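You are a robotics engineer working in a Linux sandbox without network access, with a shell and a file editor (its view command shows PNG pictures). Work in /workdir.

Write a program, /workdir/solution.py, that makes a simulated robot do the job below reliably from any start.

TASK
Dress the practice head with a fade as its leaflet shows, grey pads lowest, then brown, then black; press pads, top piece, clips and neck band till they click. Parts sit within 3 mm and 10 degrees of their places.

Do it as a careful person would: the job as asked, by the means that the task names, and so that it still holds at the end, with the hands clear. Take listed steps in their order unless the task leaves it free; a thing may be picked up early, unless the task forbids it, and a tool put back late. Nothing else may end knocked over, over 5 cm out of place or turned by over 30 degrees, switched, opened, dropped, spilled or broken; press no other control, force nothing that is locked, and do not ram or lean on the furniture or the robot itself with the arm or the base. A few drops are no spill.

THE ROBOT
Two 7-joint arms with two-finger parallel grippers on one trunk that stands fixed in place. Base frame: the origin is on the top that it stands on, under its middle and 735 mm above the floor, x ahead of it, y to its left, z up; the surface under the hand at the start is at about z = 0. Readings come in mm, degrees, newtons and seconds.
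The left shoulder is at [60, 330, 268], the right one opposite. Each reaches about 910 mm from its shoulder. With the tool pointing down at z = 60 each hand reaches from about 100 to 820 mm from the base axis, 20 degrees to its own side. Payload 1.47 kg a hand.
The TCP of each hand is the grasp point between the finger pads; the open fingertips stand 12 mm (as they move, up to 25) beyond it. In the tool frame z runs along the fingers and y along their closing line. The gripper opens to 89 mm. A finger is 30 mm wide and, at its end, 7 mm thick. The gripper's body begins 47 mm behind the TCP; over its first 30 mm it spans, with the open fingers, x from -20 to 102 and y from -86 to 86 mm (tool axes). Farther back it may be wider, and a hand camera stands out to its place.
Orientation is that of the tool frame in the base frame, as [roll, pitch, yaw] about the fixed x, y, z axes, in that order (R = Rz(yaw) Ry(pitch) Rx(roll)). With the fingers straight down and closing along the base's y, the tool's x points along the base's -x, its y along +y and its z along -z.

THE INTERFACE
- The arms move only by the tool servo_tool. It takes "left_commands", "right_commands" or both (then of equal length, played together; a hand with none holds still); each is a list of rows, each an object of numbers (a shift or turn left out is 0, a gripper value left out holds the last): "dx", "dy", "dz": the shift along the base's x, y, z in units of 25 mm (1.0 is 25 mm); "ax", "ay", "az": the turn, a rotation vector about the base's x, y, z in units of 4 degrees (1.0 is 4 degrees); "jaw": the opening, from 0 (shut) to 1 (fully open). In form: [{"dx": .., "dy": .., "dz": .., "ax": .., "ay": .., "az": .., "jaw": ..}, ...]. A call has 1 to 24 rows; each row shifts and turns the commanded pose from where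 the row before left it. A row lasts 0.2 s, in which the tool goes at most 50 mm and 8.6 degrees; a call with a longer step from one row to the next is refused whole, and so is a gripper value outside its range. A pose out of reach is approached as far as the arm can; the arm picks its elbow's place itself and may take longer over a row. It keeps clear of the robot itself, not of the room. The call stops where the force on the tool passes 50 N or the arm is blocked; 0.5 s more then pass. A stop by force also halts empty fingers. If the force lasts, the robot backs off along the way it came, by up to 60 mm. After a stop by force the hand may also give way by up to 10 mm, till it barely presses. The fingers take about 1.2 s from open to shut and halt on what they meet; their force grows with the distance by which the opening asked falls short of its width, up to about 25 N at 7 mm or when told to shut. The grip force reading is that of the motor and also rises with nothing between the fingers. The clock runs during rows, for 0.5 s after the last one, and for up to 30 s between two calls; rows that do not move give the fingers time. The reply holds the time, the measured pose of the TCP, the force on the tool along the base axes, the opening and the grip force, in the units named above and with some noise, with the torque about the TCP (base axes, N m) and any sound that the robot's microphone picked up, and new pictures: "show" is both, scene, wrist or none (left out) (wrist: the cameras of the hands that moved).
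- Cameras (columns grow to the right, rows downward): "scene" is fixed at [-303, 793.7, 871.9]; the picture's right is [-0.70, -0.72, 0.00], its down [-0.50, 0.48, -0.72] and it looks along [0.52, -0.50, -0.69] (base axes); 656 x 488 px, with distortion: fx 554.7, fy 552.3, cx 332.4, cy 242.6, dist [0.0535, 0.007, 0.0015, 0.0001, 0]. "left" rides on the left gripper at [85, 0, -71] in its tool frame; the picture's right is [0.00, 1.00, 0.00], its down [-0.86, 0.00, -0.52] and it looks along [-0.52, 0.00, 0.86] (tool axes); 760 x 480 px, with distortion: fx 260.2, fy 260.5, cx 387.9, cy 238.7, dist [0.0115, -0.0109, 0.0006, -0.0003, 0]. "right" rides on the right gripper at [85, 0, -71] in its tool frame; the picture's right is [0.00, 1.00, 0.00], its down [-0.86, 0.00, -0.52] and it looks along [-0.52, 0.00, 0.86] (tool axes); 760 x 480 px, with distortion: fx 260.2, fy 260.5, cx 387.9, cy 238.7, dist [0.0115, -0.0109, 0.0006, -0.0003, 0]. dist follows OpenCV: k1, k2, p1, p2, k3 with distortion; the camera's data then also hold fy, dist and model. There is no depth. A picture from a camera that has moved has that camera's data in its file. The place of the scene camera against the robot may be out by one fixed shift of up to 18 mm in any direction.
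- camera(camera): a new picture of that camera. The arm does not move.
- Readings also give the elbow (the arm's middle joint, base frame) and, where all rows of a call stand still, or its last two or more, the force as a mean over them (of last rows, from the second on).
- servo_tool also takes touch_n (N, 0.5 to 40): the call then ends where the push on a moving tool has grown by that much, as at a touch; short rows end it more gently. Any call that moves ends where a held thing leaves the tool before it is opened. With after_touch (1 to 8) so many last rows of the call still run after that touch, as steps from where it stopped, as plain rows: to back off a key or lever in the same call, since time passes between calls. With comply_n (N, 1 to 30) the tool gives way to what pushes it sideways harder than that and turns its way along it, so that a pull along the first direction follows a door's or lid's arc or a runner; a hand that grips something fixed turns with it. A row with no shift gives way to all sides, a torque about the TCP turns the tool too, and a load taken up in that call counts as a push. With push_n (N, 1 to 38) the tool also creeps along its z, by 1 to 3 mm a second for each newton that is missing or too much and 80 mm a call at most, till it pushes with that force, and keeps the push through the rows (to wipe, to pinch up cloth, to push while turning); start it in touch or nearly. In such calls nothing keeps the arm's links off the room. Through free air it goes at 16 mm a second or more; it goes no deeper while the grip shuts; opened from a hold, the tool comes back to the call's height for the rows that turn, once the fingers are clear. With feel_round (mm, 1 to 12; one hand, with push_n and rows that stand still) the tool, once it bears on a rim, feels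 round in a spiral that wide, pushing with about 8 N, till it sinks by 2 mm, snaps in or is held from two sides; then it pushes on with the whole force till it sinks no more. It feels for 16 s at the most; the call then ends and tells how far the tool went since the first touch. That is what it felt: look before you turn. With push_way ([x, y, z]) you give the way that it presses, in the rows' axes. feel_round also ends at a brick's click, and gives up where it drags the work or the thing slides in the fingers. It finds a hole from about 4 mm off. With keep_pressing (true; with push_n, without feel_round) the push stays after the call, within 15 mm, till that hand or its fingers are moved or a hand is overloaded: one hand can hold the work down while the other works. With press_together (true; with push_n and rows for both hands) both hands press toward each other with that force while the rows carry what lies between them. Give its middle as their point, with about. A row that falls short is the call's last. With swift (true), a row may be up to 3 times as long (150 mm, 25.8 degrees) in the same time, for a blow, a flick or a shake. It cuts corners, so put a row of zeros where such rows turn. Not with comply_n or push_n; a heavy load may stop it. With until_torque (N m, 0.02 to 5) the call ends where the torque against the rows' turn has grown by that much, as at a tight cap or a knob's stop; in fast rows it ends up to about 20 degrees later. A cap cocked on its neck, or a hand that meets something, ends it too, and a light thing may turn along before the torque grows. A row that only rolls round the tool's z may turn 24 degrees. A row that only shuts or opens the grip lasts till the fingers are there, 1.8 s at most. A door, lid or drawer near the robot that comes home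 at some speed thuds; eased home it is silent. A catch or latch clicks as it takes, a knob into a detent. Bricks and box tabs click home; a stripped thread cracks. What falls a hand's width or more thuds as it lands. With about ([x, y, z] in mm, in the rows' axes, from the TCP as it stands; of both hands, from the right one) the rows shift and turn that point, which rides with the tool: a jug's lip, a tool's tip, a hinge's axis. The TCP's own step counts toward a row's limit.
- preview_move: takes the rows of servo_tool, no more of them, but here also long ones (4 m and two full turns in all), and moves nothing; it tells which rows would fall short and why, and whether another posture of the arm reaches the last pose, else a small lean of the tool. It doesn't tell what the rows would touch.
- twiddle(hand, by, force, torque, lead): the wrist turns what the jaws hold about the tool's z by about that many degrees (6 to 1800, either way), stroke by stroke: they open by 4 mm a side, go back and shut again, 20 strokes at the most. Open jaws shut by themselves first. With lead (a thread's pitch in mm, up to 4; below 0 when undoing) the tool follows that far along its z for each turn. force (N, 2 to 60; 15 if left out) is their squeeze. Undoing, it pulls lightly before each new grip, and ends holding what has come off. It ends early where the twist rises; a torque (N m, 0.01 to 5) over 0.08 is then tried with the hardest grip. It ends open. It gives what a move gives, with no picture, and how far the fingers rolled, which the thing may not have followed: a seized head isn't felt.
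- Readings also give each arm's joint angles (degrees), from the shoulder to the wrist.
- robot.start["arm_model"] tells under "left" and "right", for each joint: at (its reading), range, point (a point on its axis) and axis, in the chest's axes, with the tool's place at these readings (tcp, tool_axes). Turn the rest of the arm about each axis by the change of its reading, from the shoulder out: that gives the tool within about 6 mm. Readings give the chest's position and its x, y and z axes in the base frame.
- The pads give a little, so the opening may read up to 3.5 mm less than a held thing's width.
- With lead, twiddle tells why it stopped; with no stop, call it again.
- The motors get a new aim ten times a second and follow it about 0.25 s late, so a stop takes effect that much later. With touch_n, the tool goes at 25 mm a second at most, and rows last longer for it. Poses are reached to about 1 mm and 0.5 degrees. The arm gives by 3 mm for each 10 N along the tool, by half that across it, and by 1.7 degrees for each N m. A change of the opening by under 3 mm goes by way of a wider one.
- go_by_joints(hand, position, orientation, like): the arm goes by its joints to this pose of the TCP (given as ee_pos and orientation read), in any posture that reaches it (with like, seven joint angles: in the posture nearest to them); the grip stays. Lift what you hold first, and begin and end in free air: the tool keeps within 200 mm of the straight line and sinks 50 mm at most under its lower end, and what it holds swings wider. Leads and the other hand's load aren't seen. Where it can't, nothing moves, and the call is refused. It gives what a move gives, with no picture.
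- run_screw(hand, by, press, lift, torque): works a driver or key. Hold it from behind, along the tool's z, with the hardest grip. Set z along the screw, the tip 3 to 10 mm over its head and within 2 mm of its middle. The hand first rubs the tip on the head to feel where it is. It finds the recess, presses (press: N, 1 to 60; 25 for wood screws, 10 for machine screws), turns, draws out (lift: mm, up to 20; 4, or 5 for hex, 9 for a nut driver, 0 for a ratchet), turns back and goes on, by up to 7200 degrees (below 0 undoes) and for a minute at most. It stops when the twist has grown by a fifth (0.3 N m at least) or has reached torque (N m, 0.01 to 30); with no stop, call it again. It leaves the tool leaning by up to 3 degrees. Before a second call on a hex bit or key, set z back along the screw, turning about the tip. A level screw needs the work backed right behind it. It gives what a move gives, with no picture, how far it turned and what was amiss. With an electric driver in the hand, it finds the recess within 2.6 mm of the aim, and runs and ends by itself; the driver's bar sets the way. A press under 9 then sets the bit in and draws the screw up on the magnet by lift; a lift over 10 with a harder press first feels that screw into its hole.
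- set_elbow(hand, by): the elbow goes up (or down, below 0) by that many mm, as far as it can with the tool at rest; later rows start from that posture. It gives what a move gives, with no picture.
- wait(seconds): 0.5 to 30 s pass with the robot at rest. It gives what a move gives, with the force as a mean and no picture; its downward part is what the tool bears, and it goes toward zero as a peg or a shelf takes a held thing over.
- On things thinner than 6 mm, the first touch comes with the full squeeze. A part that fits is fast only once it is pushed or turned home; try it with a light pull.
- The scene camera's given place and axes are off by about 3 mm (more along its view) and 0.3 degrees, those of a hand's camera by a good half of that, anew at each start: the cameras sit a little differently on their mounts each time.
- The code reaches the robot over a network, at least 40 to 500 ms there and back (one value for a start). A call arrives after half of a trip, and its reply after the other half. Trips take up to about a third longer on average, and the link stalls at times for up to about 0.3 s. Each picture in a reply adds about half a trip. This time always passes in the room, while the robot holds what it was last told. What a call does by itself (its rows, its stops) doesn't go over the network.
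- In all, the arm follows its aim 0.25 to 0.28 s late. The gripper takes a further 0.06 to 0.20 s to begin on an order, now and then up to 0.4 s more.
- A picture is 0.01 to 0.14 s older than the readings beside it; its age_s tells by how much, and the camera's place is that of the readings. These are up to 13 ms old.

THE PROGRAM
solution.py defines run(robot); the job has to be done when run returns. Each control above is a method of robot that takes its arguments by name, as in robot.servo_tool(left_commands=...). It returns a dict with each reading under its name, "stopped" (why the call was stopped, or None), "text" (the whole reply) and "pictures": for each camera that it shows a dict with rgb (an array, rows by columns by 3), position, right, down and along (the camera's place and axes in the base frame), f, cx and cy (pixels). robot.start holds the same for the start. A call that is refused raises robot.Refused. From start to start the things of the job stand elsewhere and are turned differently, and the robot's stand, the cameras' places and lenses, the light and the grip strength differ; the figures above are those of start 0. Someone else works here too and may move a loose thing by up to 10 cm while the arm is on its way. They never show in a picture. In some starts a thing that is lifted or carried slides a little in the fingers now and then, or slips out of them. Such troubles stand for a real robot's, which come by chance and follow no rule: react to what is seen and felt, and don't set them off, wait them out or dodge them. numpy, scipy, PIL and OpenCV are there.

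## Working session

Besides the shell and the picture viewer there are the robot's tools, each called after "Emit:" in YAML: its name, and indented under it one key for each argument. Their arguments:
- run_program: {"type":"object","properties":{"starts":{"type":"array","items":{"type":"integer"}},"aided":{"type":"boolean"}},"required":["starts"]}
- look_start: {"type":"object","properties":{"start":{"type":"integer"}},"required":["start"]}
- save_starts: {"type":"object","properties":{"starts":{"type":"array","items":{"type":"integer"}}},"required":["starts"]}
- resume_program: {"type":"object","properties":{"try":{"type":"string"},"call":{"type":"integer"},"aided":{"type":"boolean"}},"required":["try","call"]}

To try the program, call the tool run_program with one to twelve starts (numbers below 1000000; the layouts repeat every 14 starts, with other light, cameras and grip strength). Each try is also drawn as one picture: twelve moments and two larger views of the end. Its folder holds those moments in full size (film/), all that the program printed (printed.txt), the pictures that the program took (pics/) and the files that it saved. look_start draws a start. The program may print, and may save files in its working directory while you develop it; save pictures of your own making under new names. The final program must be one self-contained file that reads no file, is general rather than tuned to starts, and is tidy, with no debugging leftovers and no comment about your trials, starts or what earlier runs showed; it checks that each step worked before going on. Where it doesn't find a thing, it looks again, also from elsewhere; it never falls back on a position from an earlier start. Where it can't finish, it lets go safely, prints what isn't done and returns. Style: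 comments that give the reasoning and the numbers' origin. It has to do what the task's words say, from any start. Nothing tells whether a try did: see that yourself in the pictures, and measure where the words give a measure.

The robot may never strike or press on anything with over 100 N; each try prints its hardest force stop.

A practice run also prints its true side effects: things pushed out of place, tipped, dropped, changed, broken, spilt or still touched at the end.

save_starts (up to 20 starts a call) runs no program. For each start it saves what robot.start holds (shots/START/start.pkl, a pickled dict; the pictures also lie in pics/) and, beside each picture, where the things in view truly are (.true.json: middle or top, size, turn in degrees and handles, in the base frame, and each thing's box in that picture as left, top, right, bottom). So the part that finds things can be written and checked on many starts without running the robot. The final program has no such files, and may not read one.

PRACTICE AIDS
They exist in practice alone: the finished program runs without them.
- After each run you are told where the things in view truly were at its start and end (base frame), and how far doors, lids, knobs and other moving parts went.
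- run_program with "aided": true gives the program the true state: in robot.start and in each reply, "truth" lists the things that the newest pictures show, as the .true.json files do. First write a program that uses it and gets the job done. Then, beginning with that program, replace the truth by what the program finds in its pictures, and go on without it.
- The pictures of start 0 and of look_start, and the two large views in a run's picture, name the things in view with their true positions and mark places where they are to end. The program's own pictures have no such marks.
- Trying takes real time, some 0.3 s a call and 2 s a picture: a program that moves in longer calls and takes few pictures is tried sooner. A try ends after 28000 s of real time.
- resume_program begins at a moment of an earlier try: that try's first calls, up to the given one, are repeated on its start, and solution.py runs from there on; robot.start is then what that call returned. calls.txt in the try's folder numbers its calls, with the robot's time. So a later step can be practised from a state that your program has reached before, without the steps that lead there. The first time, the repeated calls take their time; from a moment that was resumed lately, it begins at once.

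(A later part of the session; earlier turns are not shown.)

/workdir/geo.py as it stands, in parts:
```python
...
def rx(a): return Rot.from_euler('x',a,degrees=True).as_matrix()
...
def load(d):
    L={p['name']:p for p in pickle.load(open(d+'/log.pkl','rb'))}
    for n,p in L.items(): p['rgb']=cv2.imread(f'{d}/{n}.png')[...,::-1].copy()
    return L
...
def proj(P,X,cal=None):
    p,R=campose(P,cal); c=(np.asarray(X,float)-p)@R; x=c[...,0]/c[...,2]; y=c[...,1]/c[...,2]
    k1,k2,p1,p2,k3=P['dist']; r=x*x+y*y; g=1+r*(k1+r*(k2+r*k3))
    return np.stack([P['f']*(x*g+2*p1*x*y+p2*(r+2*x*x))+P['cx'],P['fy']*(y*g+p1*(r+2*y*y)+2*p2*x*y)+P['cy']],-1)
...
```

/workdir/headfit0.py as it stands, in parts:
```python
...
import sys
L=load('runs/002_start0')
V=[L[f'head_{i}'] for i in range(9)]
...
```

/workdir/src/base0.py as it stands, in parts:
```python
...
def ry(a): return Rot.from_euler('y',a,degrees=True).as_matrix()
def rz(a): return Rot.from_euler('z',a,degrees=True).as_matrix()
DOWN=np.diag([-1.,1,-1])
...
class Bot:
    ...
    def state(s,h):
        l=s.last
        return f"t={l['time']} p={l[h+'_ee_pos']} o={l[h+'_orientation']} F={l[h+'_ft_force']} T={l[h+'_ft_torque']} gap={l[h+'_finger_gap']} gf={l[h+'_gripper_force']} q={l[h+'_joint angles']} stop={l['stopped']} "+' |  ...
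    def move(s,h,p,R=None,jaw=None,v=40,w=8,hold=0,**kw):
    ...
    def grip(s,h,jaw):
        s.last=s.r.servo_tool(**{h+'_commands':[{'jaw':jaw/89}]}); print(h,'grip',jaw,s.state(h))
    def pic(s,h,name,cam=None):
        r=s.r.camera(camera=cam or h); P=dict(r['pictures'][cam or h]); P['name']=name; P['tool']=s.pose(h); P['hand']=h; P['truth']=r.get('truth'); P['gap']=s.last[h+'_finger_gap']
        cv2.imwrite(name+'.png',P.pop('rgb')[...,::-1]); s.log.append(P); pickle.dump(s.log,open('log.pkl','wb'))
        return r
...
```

View /workdir/v/a.jpg

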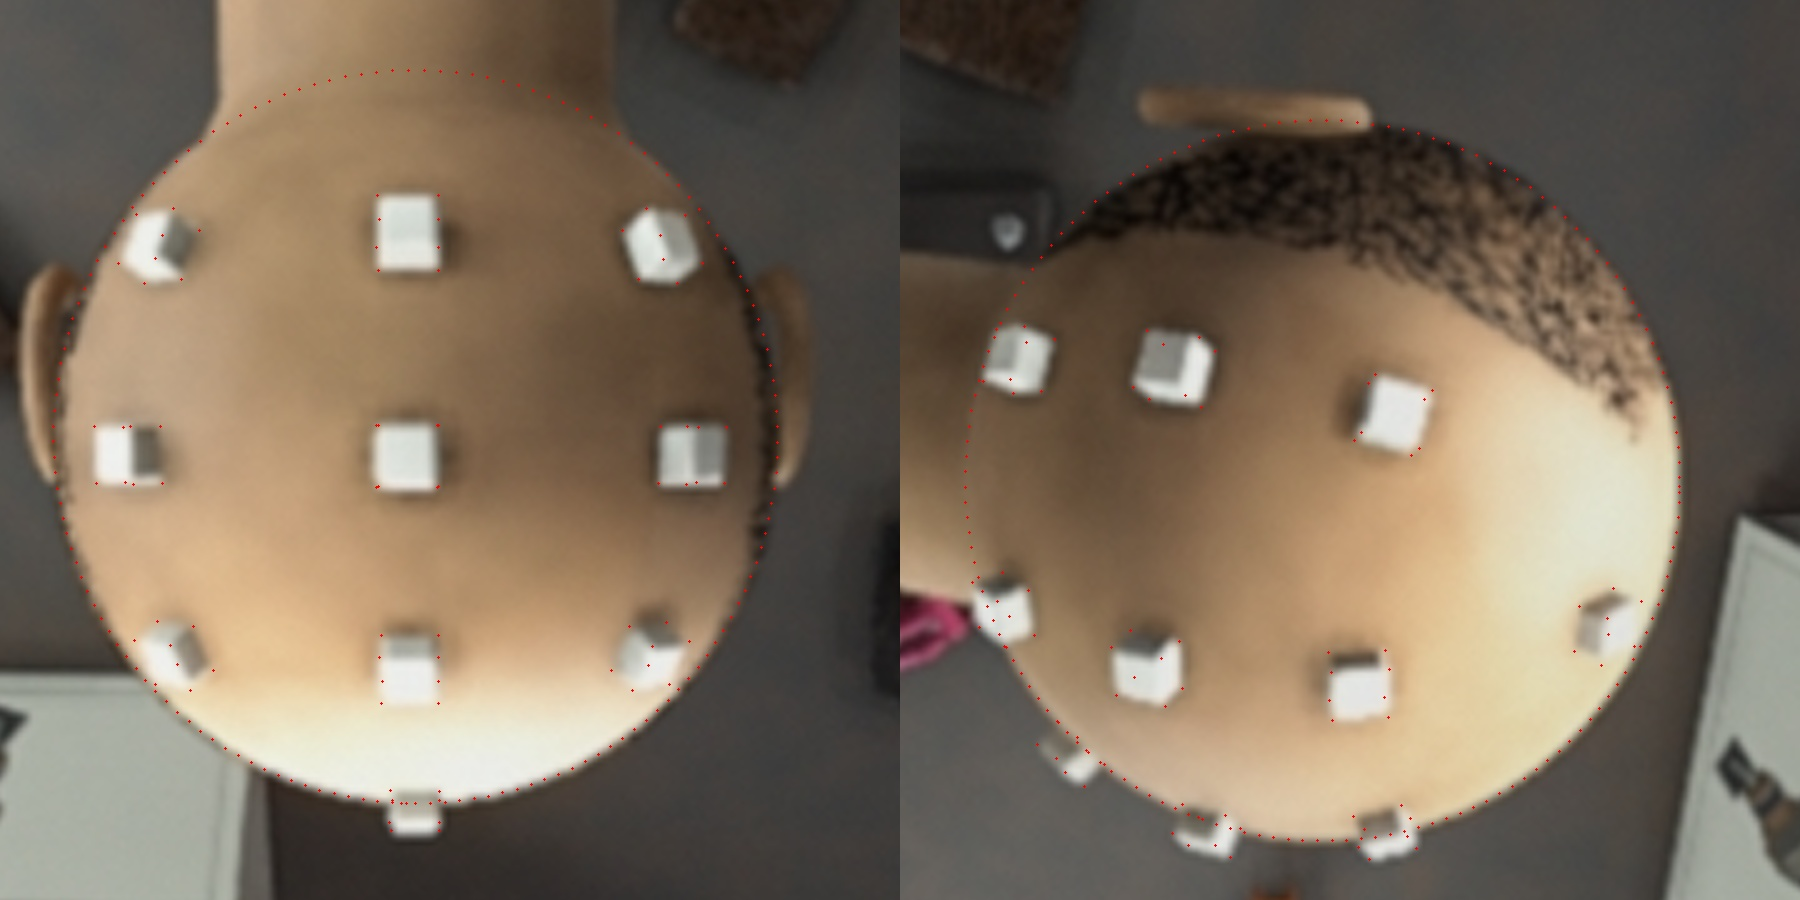

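```bash
cd /workdir; cat > src/kin0.py <<'E'
class Kin:
    def __init__(s,start,h):
        m=start['arm_model'][h]; C=np.array(start['chest axes']).T; c=np.array(start['chest position'])
        s.at=np.array(m['at']); s.lo,s.hi=np.array(m['range']).T
        s.pt=np.array(m['point'])@C.T+c; s.ax=np.array(m['axis'])@C.T; s.ax/=np.linalg.norm(s.ax,axis=1)[:,None]
        s.tcp=C@m['tcp']+c; s.tool=C@np.array(m['tool_axes']).T; s.sg=np.sign(s.ax[0,2])
    def fk(s,q):
        R=np.eye(3);t=np.zeros(3);P=[];A=[]
        for j in range(7):
            P.append(R@s.pt[j]+t);A.append(R@s.ax[j])
            Q=Rot.from_rotvec(s.ax[j]*(q[j]-s.at[j]),degrees=True).as_matrix()
            t=t+R@(s.pt[j]-Q@s.pt[j]);R=R@Q
        p=R@s.tcp+t;P=np.array(P);A=np.array(A)
        return p,R@s.tool,np.r_[np.cross(A,p-P).T/300,A.T]
    def ik(s,p,R):
        best=None
        w=p-R[:,2]*240-s.pt[0]
        for q7 in (-120,0,120):
            q=np.array([s.sg*np.degrees(np.arctan2(w[1],w[0])),-10,0,120,0,70,q7],float)
            for it in range(80):
                a,B,J=s.fk(q); e=np.r_[(p-a)/300,Rot.from_matrix(R@B.T).as_rotvec()]
                Ji=J.T@np.linalg.inv(J@J.T+1e-4*np.eye(6)); z=np.zeros(7); z[2]=-.3*q[2]*(it<60)
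                d=np.degrees(Ji@e)+z-Ji@J@z; q=np.clip(q+d*min(1,20/abs(d).max()),s.lo+4,s.hi-4)
            c=np.linalg.norm(e)*1e5+abs(q[2])+abs(q[6])*.2+abs(q[4])*.3
            if best is None or c<best[0]: best=c,q
        return best[1]
def gj(b,h,p,R):
    q=Kin(b.r.start,h).ik(np.array(p,float),R)
    try:
        b.last=b.r.go_by_joints(hand=h,position=list(map(float,p)),orientation=Rot.from_matrix(R).as_euler('xyz',degrees=True).tolist(),like=q.tolist())
        print('GJ',h,np.array(p,float),q,b.state(h))
    except b.r.Refused as e: print('REFUSED',h,p,q,e)
def tip(g): return 12+np.sqrt(55**2-((g-18)/2)**2)-42.04
E
cat > src/e2.py <<'E'
import time
def run(robot):
    b=Bot(robot); h='right'; t0=time.time()
    def step(h,d,n=1,hold=0,**kw):
        d=np.array(d,float)/25/n
        b.last=robot.servo_tool(**{h+'_commands':[dict(dx=d[0],dy=d[1],dz=d[2])]*n+[{'dx':0.}]*hold},**kw); print('step',d*25*n,b.state(h))
    R=rz(120)@DOWN
    gj(b,h,[380,-350,250],R); print('wall',time.time()-t0)
    step(h,[0,0,0],10); step(h,[0,0,0],10); print('wall',time.time()-t0)
    step(h,[0,0,-200],6); step(h,[0,0,0],2)
    for i in range(4): step(h,[.5,0,0])
    for i in range(4): step(h,[-.5,0,0])
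    for i in range(3): step(h,[0,.5,0])
    for i in range(3): step(h,[0,-.5,0])
    print('wall',time.time()-t0)
    for g in (89,60,45,18,0):
        b.grip(h,g); step(h,[0,0,-45],14,touch_n=3); step(h,[0,0,0],2); b.pic(h,f'touch{g}'); b.move(h,[380,-350,45])
    print('wall',time.time()-t0)
    b.grip(h,89)
    gj(b,h,[380,-350,250],rz(-120)@DOWN); b.pic(h,'s1','scene')
    h='left'
    gj(b,h,[330,560,200],rz(-45)@DOWN); b.pic(h,'s2','scene')
    gj(b,h,[330,560,200],rz(-135)@DOWN); b.pic(h,'s3','scene')
    gj(b,h,[380,300,400],rz(-90)@DOWN)
    gj(b,'right',[380,-60,480],rz(90)@ry(-70)@DOWN); b.pic('right','o1'); b.pic('left','o1l')
    gj(b,h,[380,200,400],rz(-180)@DOWN); b.pic('right','o2');b.pic('left','o2l')
    gj(b,h,[380,200,400],rz(90)@DOWN); b.pic('right','o3');b.pic('left','o3l')
    b.grip(h,45); b.pic('right','o4')
    print('wall',time.time()-t0)
    import os; print(os.cpu_count(),os.getcwd())
E
cat src/base0.py src/kin0.py src/e2.py > solution.py
```

```text
(no output)
```

Emit:
run_program:
  starts: [0]
  aided: true

```text
start 0: the program ran to its end; ended at 78 s after 63 calls; force stops 0; side effects: none; picture: runs/003_start0/film.png
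truly, at the start (base frame, mm): stubble pad middle [247.0, 390.0, 7.0], turned 170.0 degrees; stubble pad middle [187.0, 598.0, 7.0], turned -143.0 degrees; stubble pad middle [451.0, -234.0, 7.0], turned -28.0 degrees; short hair pad middle [271.0, 251.0, 10.0], turned 158.0 degrees; short hair pad middle [364.0, 538.0, 10.0], turned 25.0 degrees; short hair pad middle [373.0, -22.0, 10.0], turned -154.0 degrees; long hair pad middle [134.0, 475.0, 11.0], turned -55.0 degrees; long hair pad middle [335.0, 421.0, 11.0], turned -106.0 degrees; long hair pad middle [122.0, -56.0, 11.0], turned -84.0 degrees; top hair piece middle [493.0, 365.0, 24.0], turned -105.0 degrees; orange claw clip middle [351.0, -125.0, 15.0], turned 6.0 degrees; pink claw clip middle [214.0, 34.0, 15.0], turned -72.0 degrees; neck band middle [256.0, -229.0, 28.0], turned 18.0 degrees; practice head leaflet middle [601.0, -138.0, 133.0], turned -90.0 degrees
truly, at the end (base frame, mm): stubble pad middle [247.0, 390.0, 7.0], turned 170.0 degrees; stubble pad middle [187.0, 598.0, 7.0], turned -143.0 degrees; short hair pad middle [271.0, 251.0, 10.0], turned 158.0 degrees; short hair pad middle [364.0, 538.0, 10.0], turned 25.0 degrees; short hair pad middle [373.0, -22.0, 10.0], turned -154.0 degrees; long hair pad middle [134.0, 475.0, 11.0], turned -55.0 degrees; long hair pad middle [335.0, 421.0, 11.0], turned -106.0 degrees; long hair pad middle [122.0, -56.0, 11.0], turned -84.0 degrees; top hair piece middle [493.0, 365.0, 24.0], turned -105.0 degrees; pink claw clip middle [214.0, 34.0, 15.0], turned -72.0 degrees; neck band middle [256.0, -229.0, 28.0], turned 18.0 degrees
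[120.0, -230.0]
right to [ 380. -350.   45.] t=53.1 p=[380.3, -349.8, 44.5] o=[-179.8, 0.0, -60.1] F=[0.3, -0.5, 0.2] T=[0.0, 0.02, 0.01] gap=0.0 gf=19.9 q=[-4.9, -5.5, 1.4, 159.4, 0.6, 26.0, 56.0] stop=None right joints allow a turn about the tool's z of: [120.0, -230.0]
wall 58.614076375961304
right grip 89 t=55.2 p=[380.5, -349.8, 44.4] o=[-179.8, 0.1, -60.1] F=[-0.4, 0.1, -0.8] T=[-0.01, 0.0, 0.01] gap=88.8 gf=0.1 q=[-4.9, -5.4, 1.4, 159.4, 0.6, 26.0, 56.0] stop=None right joints allow a turn about the tool's z of: [120.0, -230.0]
GJ right [ 380. -350.  250.] [ -3.6 -30.4  -0.  141.4   0.   68.9 -63.6] t=58.4 p=[380.0, -349.4, 250.0] o=[179.9, 0.2, 59.8] F=[0.7, -0.3, -0.7] T=[0.0, -0.03, 0.0] gap=88.8 gf=0.0 q=[-3.3, -30.4, 0.0, 141.4, -0.2, 69.0, -63.1] stop=None 
GJ left [330. 560. 200.] [-40.4 -20.5  -0.  142.2  -0.   58.3  94.6] t=60.5 p=[330.0, 560.0, 199.7] o=[-179.8, -0.1, 135.0] F=[-0.3, -0.5, -0.1] T=[0.02, 0.04, 0.04] gap=88.6 gf=0.0 q=[-40.3, -20.3, -0.1, 142.0, -0.1, 58.4, 94.7] stop=None 
GJ left [330. 560. 200.] [-40.4 -20.5   0.  142.2  -0.   58.3   4.6] t=63.3 p=[329.8, 559.8, 199.5] o=[180.0, 0.1, 44.7] F=[-0.7, -0.2, -0.3] T=[-0.02, 0.04, 0.01] gap=88.6 gf=0.1 q=[-38.4, -20.5, -1.9, 142.2, -0.8, 58.3, 4.9] stop=None 
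GJ left [380. 300. 400.] [  5.4 -28.2  -0.  115.2  -0.   93.   95.3] t=66.1 p=[379.9, 300.0, 400.1] o=[-180.0, -0.1, 90.0] F=[0.1, 0.4, -0.4] T=[-0.01, 0.0, -0.01] gap=88.6 gf=0.0 q=[4.6, -28.2, 0.6, 115.2, 0.2, 93.1, 95.1] stop=None 
GJ right [380. -60. 480.] [  9.3 -30.3   0.  129.3  71.3  78.2  84.7] t=69.9 p=[380.1, -59.6, 479.7] o=[-179.9, 69.9, -89.9] F=[0.5, -0.4, -0.7] T=[0.02, 0.02, 0.0] gap=88.8 gf=0.0 q=[8.4, -30.3, 0.8, 129.2, 71.6, 78.5, 84.6] stop=None 
GJ left [380. 200. 400.] [ 22.1 -23.8   0.  111.8  -0.   92.   22.1] t=72.6 p=[379.5, 199.6, 399.6] o=[180.0, -0.1, -0.1] F=[0.1, 0.3, -0.6] T=[0.0, 0.0, 0.02] gap=88.6 gf=0.1 q=[24.8, -23.9, -1.9, 111.9, -0.9, 91.9, 22.9] stop=None 
GJ left [380. 200. 400.] [ 22.1 -23.8   0.  111.8   0.   92.  -67.9] t=75.6 p=[379.8, 199.6, 399.5] o=[180.0, -0.1, -90.0] F=[-0.5, -0.1, 2.3] T=[0.0, -0.01, 0.01] gap=88.6 gf=0.0 q=[22.2, -23.8, -0.1, 111.9, 0.0, 91.9, -67.9] stop=None 
left grip 45 t=77.6 p=[379.9, 199.6, 399.5] o=[180.0, -0.1, -89.9] F=[0.2, -1.1, -0.1] T=[-0.01, 0.03, 0.01] gap=44.5 gf=0.0 q=[22.2, -23.8, -0.1, 111.9, 0.0, 91.9, -67.8] stop=None left joints allow a turn about the tool's z of: [120.0, -320.0]
wall 96.36837363243103
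2 /workdir/runs/003_start0
```

```bash
cd /workdir; d=$(ls -d runs/* | tail -1); echo $d; sed -E 's/(left|right) joints allow[^]]*\]//; s/ T=\[[^]]*\]//; s/stop=None//' $d/printed.txt | cut -c1-330
```

```text
runs/003_start0
GJ right [ 380. -350.  250.] [ -3.6 -30.4   0.  141.4   0.   68.9  56.4] t=4.6 p=[379.6, -350.1, 250.4] o=[-179.9, 0.1, -60.2] F=[0.4, -0.2, 0.1] gap=88.8 gf=0.1 q=[-4.5, -30.4, 0.6, 141.4, 0.5, 69.0, 56.1]  
wall 3.719914674758911
step [0. 0. 0.] t=7.2 p=[379.6, -350.0, 250.3] o=[-179.9, 0.1, -60.1] F=[0.1, 0.8, 0.3] gap=88.8 gf=0.0 q=[-4.4, -30.4, 0.6, 141.4, 0.5, 69.0, 56.1]  
step [0. 0. 0.] t=9.8 p=[379.6, -350.0, 250.3] o=[-179.9, 0.1, -60.1] F=[-0.3, -0.1, 0.3] gap=88.8 gf=0.1 q=[-4.4, -30.4, 0.6, 141.4, 0.5, 69.0, 56.1]  
wall 8.324676752090454
step [   0.    0. -200.] t=11.6 p=[379.2, -348.1, 47.9] o=[-180.0, 0.2, -60.1] F=[-1.6, 0.3, -0.2] gap=88.8 gf=0.1 q=[-4.8, -6.3, 1.6, 159.4, 0.7, 27.0, 56.2]  
step [0. 0. 0.] t=12.7 p=[378.9, -348.1, 48.0] o=[-179.9, 0.1, -60.1] F=[-1.0, 0.0, -0.3] gap=88.8 gf=0.1 q=[-4.8, -6.4, 1.6, 159.5, 0.7, 26.9, 56.2]  
step [0.5 0.  0. ] t=13.5 p=[379.8, -349.1, 47.8] o=[-179.9, 0.1, -60.1] F=[-0.1, 0.5, -0.9] gap=88.8 gf=0.0 q=[-4.9, -6.3, 1.5, 159.4, 0.7, 26.9, 56.1]  
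step [0.5 0.  0. ] t=14.3 p=[380.5, -349.6, 48.9] o=[-179.9, 0.1, -60.1] F=[0.4, 0.5, 0.7] gap=88.8 gf=0.1 q=[-4.9, -6.3, 1.4, 159.2, 0.7, 27.2, 56.0]  
step [0.5 0.  0. ] t=15.1 p=[380.4, -349.5, 48.8] o=[-179.9, 0.1, -60.1] F=[0.0, -0.1, 0.4] gap=88.8 gf=0.0 q=[-4.9, -6.3, 1.4, 159.2, 0.7, 27.1, 56.0]  
step [0.5 0.  0. ] t=15.9 p=[381.3, -350.4, 48.9] o=[-179.9, 0.1, -60.1] F=[-0.2, 0.1, 0.3] gap=88.8 gf=0.0 q=[-5.0, -6.2, 1.4, 159.0, 0.6, 27.1, 55.9]  
step [-0.5  0.   0. ] t=16.8 p=[380.4, -349.5, 49.6] o=[-179.9, 0.1, -60.1] F=[0.0, 0.0, -0.8] gap=88.8 gf=0.1 q=[-4.9, -6.5, 1.4, 159.2, 0.7, 27.4, 56.0]  
step [-0.5  0.   0. ] t=17.6 p=[380.5, -349.6, 49.6] o=[-179.9, 0.1, -60.1] F=[-0.1, 0.5, 0.2] gap=88.8 gf=0.1 q=[-4.9, -6.5, 1.4, 159.2, 0.7, 27.4, 56.0]  
step [-0.5  0.   0. ] t=18.4 p=[380.5, -349.6, 49.6] o=[-179.9, 0.1, -60.1] F=[-0.4, -0.1, -0.5] gap=88.8 gf=0.0 q=[-4.9, -6.5, 1.4, 159.2, 0.7, 27.4, 56.0]  
step [-0.5  0.   0. ] t=19.2 p=[380.5, -349.6, 49.6] o=[-179.9, 0.1, -60.1] F=[-0.7, -0.1, -0.1] gap=88.8 gf=0.0 q=[-4.9, -6.5, 1.4, 159.2, 0.7, 27.4, 56.0]  
step [0.  0.5 0. ] t=20.1 p=[379.7, -348.8, 49.7] o=[-179.9, 0.1, -60.1] F=[0.3, -1.1, -0.6] gap=88.8 gf=0.0 q=[-4.9, -6.7, 1.5, 159.3, 0.7, 27.3, 56.1]  
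step [0.  0.5 0. ] t=20.9 p=[379.8, -348.9, 49.8] o=[-179.9, 0.1, -60.1] F=[0.5, 0.1, 0.0] gap=88.8 gf=0.0 q=[-4.9, -6.7, 1.5, 159.3, 0.7, 27.3, 56.1]  
step [0.  0.5 0. ] t=21.7 p=[379.8, -348.9, 49.8] o=[-179.9, 0.1, -60.1] F=[-0.2, -0.4, 0.7] gap=88.8 gf=0.0 q=[-4.9, -6.7, 1.5, 159.3, 0.7, 27.3, 56.1]  
step [ 0.  -0.5  0. ] t=22.5 p=[379.8, -348.9, 49.8] o=[-179.9, 0.1, -60.1] F=[0.1, -0.6, 0.1] gap=88.8 gf=0.2 q=[-4.9, -6.7, 1.5, 159.3, 0.7, 27.3, 56.1]  
step [ 0.  -0.5  0. ] t=23.3 p=[379.8, -348.9, 49.8] o=[-179.9, 0.1, -60.1] F=[0.7, 0.4, -0.6] gap=88.8 gf=0.1 q=[-4.9, -6.7, 1.5, 159.3, 0.7, 27.3, 56.1]  
step [ 0.  -0.5  0. ] t=24.1 p=[380.5, -349.6, 50.8] o=[-179.9, 0.1, -60.1] F=[1.0, 0.8, 1.1] gap=88.8 gf=0.1 q=[-4.9, -6.7, 1.4, 159.1, 0.7, 27.6, 56.0]  
wall 22.58876347541809
right grip 89 t=25.0 p=[380.4, -349.7, 50.7] o=[-179.9, 0.1, -60.1] F=[-0.1, 0.2, 0.0] gap=88.8 gf=0.1 q=[-4.9, -6.7, 1.4, 159.1, 0.7, 27.6, 56.0]  
step [  0.   0. -45.] t=28.3 p=[379.6, -349.6, 12.5] o=[-180.0, 0.1, -60.1] F=[0.4, -0.7, 1.0] gap=88.8 gf=0.1 q=[-4.9, 1.8, 1.4, 159.6, 0.1, 18.6, 56.5] stop=stopped in row 14 (right hand): the force on the tool changed by as much as was asked; the commanded pose now lies on the row's line, as far along as the tool got  | stopp
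step [0. 0. 0.] t=29.3 p=[379.6, -349.6, 12.5] o=[-180.0, 0.1, -60.1] F=[0.3, -0.3, 0.8] gap=88.8 gf=0.6 q=[-4.9, 1.8, 1.4, 159.6, 0.2, 18.6, 56.4]  
right to [ 380. -350.   45.] t=30.3 p=[379.5, -349.4, 45.1] o=[-179.9, 0.1, -60.1] F=[-0.5, -0.4, 0.3] gap=88.8 gf=0.0 q=[-4.9, -5.7, 1.4, 159.6, 0.6, 26.1, 56.1]  
right grip 60 t=31.8 p=[379.8, -349.5, 45.1] o=[-179.9, 0.1, -60.1] F=[-0.9, -0.4, -0.4] gap=60.1 gf=0.0 q=[-4.9, -5.6, 1.4, 159.4, 0.6, 26.1, 56.1]  
step [  0.   0. -45.] t=34.2 p=[380.4, -350.8, 21.1] o=[-179.9, 0.1, -60.1] F=[-0.5, 1.3, 1.8] gap=60.1 gf=0.0 q=[-5.0, -0.1, 1.3, 159.5, 0.3, 20.6, 56.1] stop=stopped in row 9 (right hand): the force on the tool changed by as much as was asked; the commanded pose now lies on the row's line, as far along as the tool got  | stopp
step [0. 0. 0.] t=35.3 p=[380.3, -350.8, 21.2] o=[-179.9, 0.1, -60.1] F=[0.7, 0.7, 0.0] gap=60.1 gf=0.2 q=[-5.0, -0.1, 1.3, 159.5, 0.3, 20.6, 56.1]  
right to [ 380. -350.   45.] t=36.3 p=[379.4, -350.0, 43.8] o=[-179.8, 0.0, -60.1] F=[1.4, -0.6, -0.7] gap=60.1 gf=0.0 q=[-4.9, -5.5, 1.4, 159.6, 0.6, 25.8, 56.0]  
right grip 45 t=37.3 p=[379.4, -350.0, 43.7] o=[-179.9, 0.1, -60.1] F=[-1.1, -0.4, 0.4] gap=44.8 gf=0.1 q=[-4.9, -5.4, 1.4, 159.5, 0.6, 25.8, 56.0]  
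step [  0.   0. -45.] t=39.6 p=[380.1, -349.4, 23.8] o=[-179.9, 0.1, -60.1] F=[0.3, -0.1, 0.5] gap=44.8 gf=0.0 q=[-4.9, -0.8, 1.4, 159.6, 0.4, 21.1, 56.3] stop=stopped in row 8 (right hand): the force on the tool changed by as much as was asked; the commanded pose now lies on the row's line, as far along as the tool got  | stopp
step [0. 0. 0.] t=40.6 p=[379.9, -349.4, 23.8] o=[-179.9, 0.1, -60.1] F=[0.4, -0.1, 0.3] gap=44.8 gf=0.1 q=[-4.9, -0.8, 1.4, 159.7, 0.4, 21.1, 56.3]  
right to [ 380. -350.   45.] t=41.8 p=[380.6, -350.5, 45.1] o=[-179.8, 0.1, -60.1] F=[0.0, 0.6, -1.2] gap=44.8 gf=0.1 q=[-5.0, -5.5, 1.3, 159.4, 0.6, 26.1, 55.9]  
right grip 18 t=43.2 p=[380.5, -350.6, 45.0] o=[-179.9, 0.1, -60.1] F=[-0.7, 0.0, -0.2] gap=18.2 gf=0.1 q=[-5.0, -5.5, 1.3, 159.3, 0.6, 26.1, 55.9]  
step [  0.   0. -45.] t=45.5 p=[381.0, -350.3, 25.4] o=[-179.9, 0.1, -60.1] F=[-0.1, -0.4, 0.2] gap=18.2 gf=0.1 q=[-5.0, -1.1, 1.4, 159.5, 0.4, 21.6, 56.1] stop=stopped in row 9 (right hand): the force on the tool changed by as much as was asked; the commanded pose now lies on the row's line, as far along as the tool got  | stop
step [0. 0. 0.] t=46.6 p=[379.9, -349.4, 25.4] o=[-179.9, 0.1, -60.1] F=[0.8, -0.9, -0.2] gap=18.2 gf=0.0 q=[-4.9, -1.2, 1.4, 159.7, 0.4, 21.5, 56.2]  
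right to [ 380. -350.   45.] t=47.6 p=[379.8, -351.2, 45.7] o=[-179.8, 0.0, -60.1] F=[-0.7, 0.2, 0.2] gap=18.2 gf=0.0 q=[-5.0, -5.8, 1.3, 159.5, 0.6, 26.2, 55.8]  
right grip 0 t=48.8 p=[379.9, -351.1, 45.6] o=[-179.8, 0.1, -60.1] F=[-1.2, -0.5, -0.4] gap=0.0 gf=20.6 q=[-5.0, -5.8, 1.3, 159.4, 0.6, 26.3, 55.8]  
step [  0.   0. -45.] t=51.1 p=[381.1, -350.9, 24.3] o=[-179.8, 0.0, -60.1] F=[0.7, 0.7, 1.1] gap=0.0 gf=20.5 q=[-5.0, -0.8, 1.3, 159.4, 0.4, 21.3, 56.0] stop=stopped in row 8 (right hand): the force on the tool changed by as much as was asked; the commanded pose now lies on the row's line, as far along as the tool got  | stoppe
step [0. 0. 0.] t=52.1 p=[380.8, -350.9, 24.3] o=[-179.8, 0.1, -60.1] F=[-0.1, -0.4, 0.4] gap=0.0 gf=20.0 q=[-5.0, -0.9, 1.3, 159.5, 0.4, 21.3, 56.0]  
right to [ 380. -350.   45.] t=53.1 p=[380.3, -349.8, 44.5] o=[-179.8, 0.0, -60.1] F=[0.3, -0.5, 0.2] gap=0.0 gf=19.9 q=[-4.9, -5.5, 1.4, 159.4, 0.6, 26.0, 56.0]  
wall 58.614076375961304
right grip 89 t=55.2 p=[380.5, -349.8, 44.4] o=[-179.8, 0.1, -60.1] F=[-0.4, 0.1, -0.8] gap=88.8 gf=0.1 q=[-4.9, -5.4, 1.4, 159.4, 0.6, 26.0, 56.0]  
GJ right [ 380. -350.  250.] [ -3.6 -30.4  -0.  141.4   0.   68.9 -63.6] t=58.4 p=[380.0, -349.4, 250.0] o=[179.9, 0.2, 59.8] F=[0.7, -0.3, -0.7] gap=88.8 gf=0.0 q=[-3.3, -30.4, 0.0, 141.4, -0.2, 69.0, -63.1]  
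GJ left [330. 560. 200.] [-40.4 -20.5  -0.  142.2  -0.   58.3  94.6] t=60.5 p=[330.0, 560.0, 199.7] o=[-179.8, -0.1, 135.0] F=[-0.3, -0.5, -0.1] gap=88.6 gf=0.0 q=[-40.3, -20.3, -0.1, 142.0, -0.1, 58.4, 94.7]  
GJ left [330. 560. 200.] [-40.4 -20.5   0.  142.2  -0.   58.3   4.6] t=63.3 p=[329.8, 559.8, 199.5] o=[180.0, 0.1, 44.7] F=[-0.7, -0.2, -0.3] gap=88.6 gf=0.1 q=[-38.4, -20.5, -1.9, 142.2, -0.8, 58.3, 4.9]  
GJ left [380. 300. 400.] [  5.4 -28.2  -0.  115.2  -0.   93.   95.3] t=66.1 p=[379.9, 300.0, 400.1] o=[-180.0, -0.1, 90.0] F=[0.1, 0.4, -0.4] gap=88.6 gf=0.0 q=[4.6, -28.2, 0.6, 115.2, 0.2, 93.1, 95.1]  
GJ right [380. -60. 480.] [  9.3 -30.3   0.  129.3  71.3  78.2  84.7] t=69.9 p=[380.1, -59.6, 479.7] o=[-179.9, 69.9, -89.9] F=[0.5, -0.4, -0.7] gap=88.8 gf=0.0 q=[8.4, -30.3, 0.8, 129.2, 71.6, 78.5, 84.6]  
GJ left [380. 200. 400.] [ 22.1 -23.8   0.  111.8  -0.   92.   22.1] t=72.6 p=[379.5, 199.6, 399.6] o=[180.0, -0.1, -0.1] F=[0.1, 0.3, -0.6] gap=88.6 gf=0.1 q=[24.8, -23.9, -1.9, 111.9, -0.9, 91.9, 22.9]  
GJ left [380. 200. 400.] [ 22.1 -23.8   0.  111.8   0.   92.  -67.9] t=75.6 p=[379.8, 199.6, 399.5] o=[180.0, -0.1, -90.0] F=[-0.5, -0.1, 2.3] gap=88.6 gf=0.0 q=[22.2, -23.8, -0.1, 111.9, 0.0, 91.9, -67.9]  
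left grip 45 t=77.6 p=[379.9, 199.6, 399.5] o=[180.0, -0.1, -89.9] F=[0.2, -1.1, -0.1] gap=44.5 gf=0.0 q=[22.2, -23.8, -0.1, 111.9, 0.0, 91.9, -67.8]  
wall 96.36837363243103
2 /workdir/runs/003_start0
```

```bash
cd /workdir; cat > t.py <<'E'
from geo import *
L=load('runs/003_start0')
ims=[]
for n,m,ax in (('o1','o1l',1),('o2','o2l',0),('o4','o3l',1)):
    P=L[n]; t,T=L[m]['tool']
    u,w=np.meshgrid(np.arange(-150,150,.5),np.arange(-400,50,.5)); X=np.zeros(u.shape+(3,));X[...,ax]=u;X[...,2]=w
    uv=proj(P,X@T.T+t).astype(np.float32); im=cv2.remap(P['rgb'][...,::-1].copy(),uv[...,0],uv[...,1],cv2.INTER_CUBIC)
    for k in range(-150,150,50): cv2.line(im,((k+150)*2,0),((k+150)*2,900),(0,255,0),1); cv2.putText(im,str(k),((k+150)*2,890),0,.5,(0,0,255))
    for k in range(-400,50,50): cv2.line(im,(0,(k+400)*2),(600,(k+400)*2),(0,255,0),1); cv2.putText(im,str(k),(0,(k+400)*2),0,.5,(0,0,255))
    ims.append(im)
b=np.hstack([cv2.resize(L[n]['rgb'][...,::-1],(600,446)) for n in('s1','s2','o2l')])
cv2.imwrite('v/a.jpg',np.vstack([np.hstack(ims),b]))
E
python3 t.py
```

```text
(no output)
```

View /workdir/v/a.jpg

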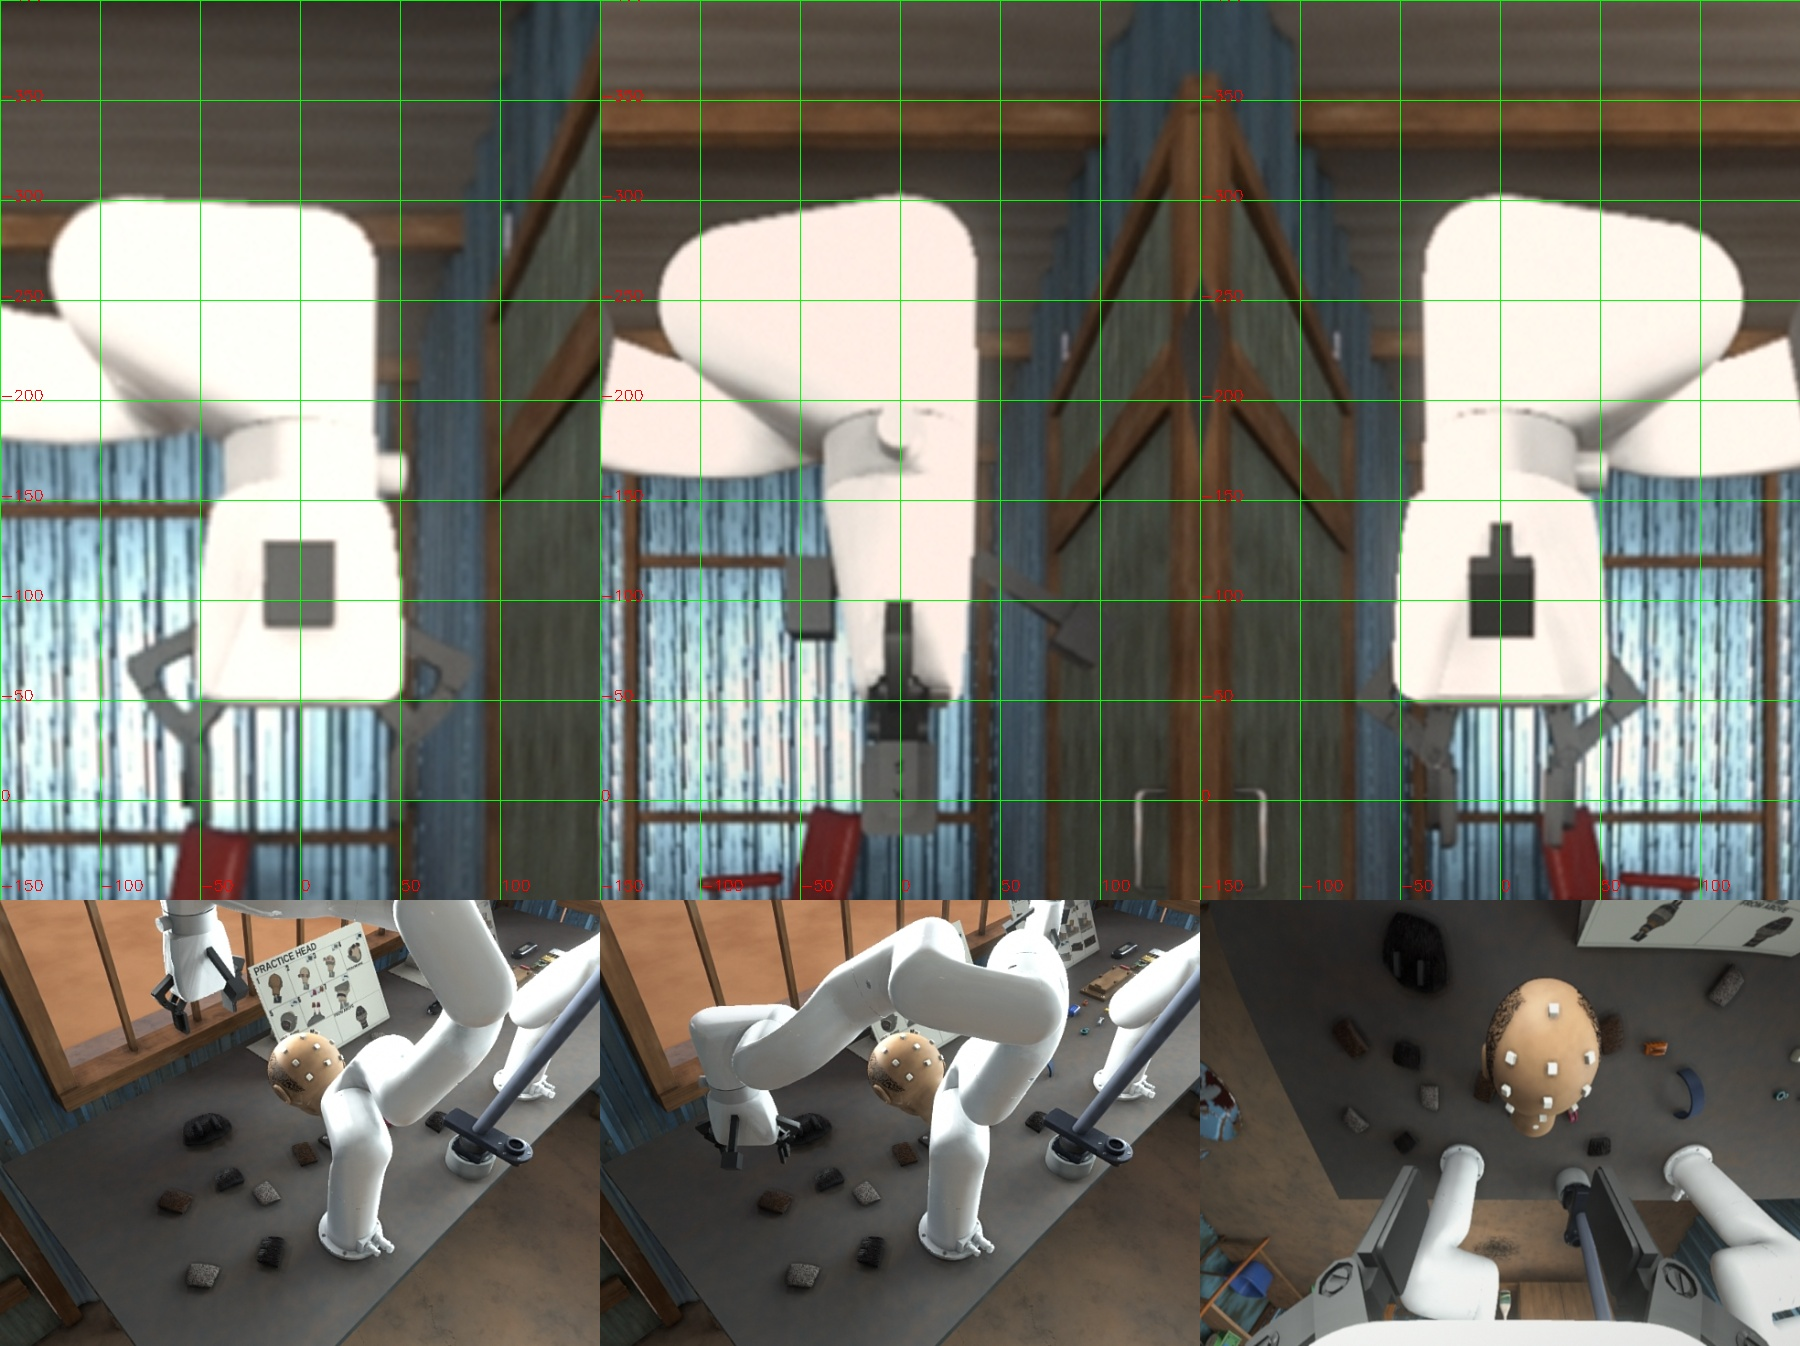

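```bash
cd /workdir; cat > fit0.py <<'E'
from geo import *
from scipy.ndimage import gaussian_filter1d
RH=88.
def sph(el,az,r):
    el,az=np.radians(el),np.radians(az)
    return np.stack(np.broadcast_arrays(r*np.cos(el)*np.sin(az),r*np.sin(el),r*np.cos(el)*np.cos(az)),-1)
def cells(G):
    return np.array([G[i:i+2,j:j+2].reshape(8,3) for i in range(G.shape[0]-1) for j in range(G.shape[1]-1)])
def pad(el,he,ha,t):
    G=sph(el+np.linspace(-he,he,5)[:,None,None],np.linspace(-ha,ha,7)[None,:,None],RH+np.array([0.3,t]))@rx(el).T-[0,0,RH]
    return cells(G)
def box(x0,x1,y0,y1,z0,z1): return np.array([[x,y,z] for x in(x0,x1) for y in(y0,y1) for z in(z0,z1)],float)
def outline(P,W,cal,step=2.):
    U=proj(P,W,cal); o=U.reshape(-1,2).min(0)-4; S=4; sz=((U.reshape(-1,2).max(0)+4-o)*S).astype(int)+1
    m=np.zeros(sz[::-1],np.uint8); E=[]
    for k,u in enumerate(U):
        h=cv2.convexHull(u.astype(np.float32),returnPoints=False).ravel()
        cv2.fillConvexPoly(m,np.round((u[h]-o)*S).astype(np.int32),1); E.append(np.c_[np.full(len(h),k),h,np.roll(h,-1)])
    E=np.concatenate(E); e=U[E[:,0],E[:,2]]-U[E[:,0],E[:,1]]; l=np.linalg.norm(e,axis=1); c=np.round(l/step).astype(int)
    i=np.repeat(np.arange(len(E)),c); s=(np.arange(len(i))-np.repeat(np.cumsum(c)-c,c)+.5)/c[i]
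    n=np.c_[e[i,1],-e[i,0]]/l[i,None]; uv=U[E[i,0],E[i,1]]+e[i]*s[:,None]
    q=np.round((uv+n*.45-o)*S).astype(int); ok=m[q[:,1],q[:,0]]==0
    return E[i[ok]],s[ok],uv[ok],n[ok]
def edges(P,uv,n,L):
    if 'f32' not in P: P['f32']=P['rgb'].astype(np.float32)
    t=np.arange(L+1,-L-1.01,-.25); q=(uv[:,None]+n[:,None]*t[None,:,None]).astype(np.float32)
    pr=cv2.remap(P['f32'],q[...,0],q[...,1],cv2.INTER_LINEAR)
    g=np.linalg.norm(gaussian_filter1d(pr,2.5,axis=1,order=1,mode='nearest'),axis=2)*4/np.linalg.norm(pr[:,:4].mean(1),axis=1)[:,None]
    pk=(g[:,1:-1]>=g[:,:-2])&(g[:,1:-1]>g[:,2:])&(g[:,1:-1]>np.maximum(.06,.3*g.max(1))[:,None])
    k=pk.argmax(1)+1
    return t[k],pk.any(1)
def fit(V,model,x,prior=lambda x:[],Ls=(8,6,4,3,3),cal=lambda x,P:x[-6:]):
    for L in Ls:
        O=[];W=model(x)
        for P in V:
            for j,w in enumerate(W):
                if j!=P.get('obj',j): continue
                E,s,uv,n=outline(P,w,cal(x,P)); t,ok=edges(P,uv,n,L); O.append((P,j,E[ok],s[ok],(uv+n*t[:,None])[ok],n[ok]))
        def res(x):
            W=model(x)
            return np.concatenate([((proj(P,W[j][E[:,0],E[:,1]]*(1-s[:,None])+W[j][E[:,0],E[:,2]]*s[:,None],cal(x,P))-q)*n).sum(1) for P,j,E,s,q,n in O]+[prior(x)])
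        r=least_squares(res,x,loss='cauchy',f_scale=L/5,max_nfev=12,diff_step=None);x=r.x
    print('med',np.median(abs(r.fun)))
    return x,O
def draw(O,W,calf,sz=460):
    ims=[]
    for P,j,E,s,q,n in O:
        _,_,uv,_=outline(P,W[j],calf(P)); c=(uv.min(0)+uv.max(0))/2; S=sz/(np.ptp(uv,axis=0).max()+20)
        M=np.array([[S,0,sz/2-c[0]*S],[0,S,sz/2-c[1]*S]]); im=cv2.warpAffine(P['rgb'][...,::-1].copy(),M,(sz,sz),flags=cv2.INTER_CUBIC); im=cv2.convertScaleAbs(im,alpha=1.6)
        for u in uv: cv2.circle(im,tuple(np.round(M@[*u,1]).astype(int)),1,(0,0,255),-1)
        for u in q: cv2.circle(im,tuple(np.round(M@[*u,1]).astype(int)),0,(0,255,0),-1)
        ims.append(im)
    while len(ims)%4: ims.append(ims[0]*0)
    cv2.imwrite('v/a.jpg',np.vstack([np.hstack(ims[i:i+4]) for i in range(0,len(ims),4)]))
def put(W,p,R): return W@R.T+p
E
cat > t.py <<'E'
from fit0 import *
L=load('runs/002_start0')
V=[]
for j,n in enumerate(('grey','brown','black')):
    for i in range(4): L[f'{n}_{i}']['obj']=j; V.append(L[f'{n}_{i}'])
def model(x):
    W=[]
    for j,el in enumerate((-26.5,0,27)):
        a=x[j*7:j*7+7]; w=put(pad(el,*a[4:7]),[a[0],a[1],0],rz(a[2])@rx(a[3])); w[...,2]-=w[...,2].min(); W.append(w)
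    return W
x=np.r_[247,390,170,1,13,18.3,9, 373,-22,-154,0,13,18.3,13, 335,421,-106,-2,13,18.3,17,np.zeros(12)]
cal=lambda x,P:x[-6:] if P['hand']=='left' else x[-12:-6]
x,O=fit(V,model,x,lambda x:x[-12:]/np.array([2,2,2,.2,.2,.2]*2)*2,cal=cal)
print(x[:21].reshape(3,7),x[21:])
for j,el in enumerate((-26.5,0,27)):
    w=pad(el,*x[j*7+4:j*7+7]).reshape(-1,3);print(np.ptp(w,axis=0),(w.min(0)+w.max(0))/2)
draw(O,model(x),lambda P:cal(x,P))
E
time python3 t.py
```

```text
med 0.6703859448926297
[[ 246.33  391.55  170.18    6.3    13.13   16.3     3.97]
 [ 372.08  -16.58 -157.35    2.3    15.44   20.59    2.67]
 [ 332.    421.39 -106.38   -3.7    11.35   16.55   12.89]] [ 3.13 -3.27 -0.11 -0.   -0.   -0.   -0.39 -0.31 20.58  0.4  -0.02  0.01]
[50.23 43.05  9.07] [ 0.   -0.64 -0.56]
[63.78 48.27 11.  ] [ 0.    0.   -2.83]
[55.35 41.2  17.46] [0.   0.74 4.16]
real	0m3.656s
user	0m5.495s
sys	0m0.295s
```

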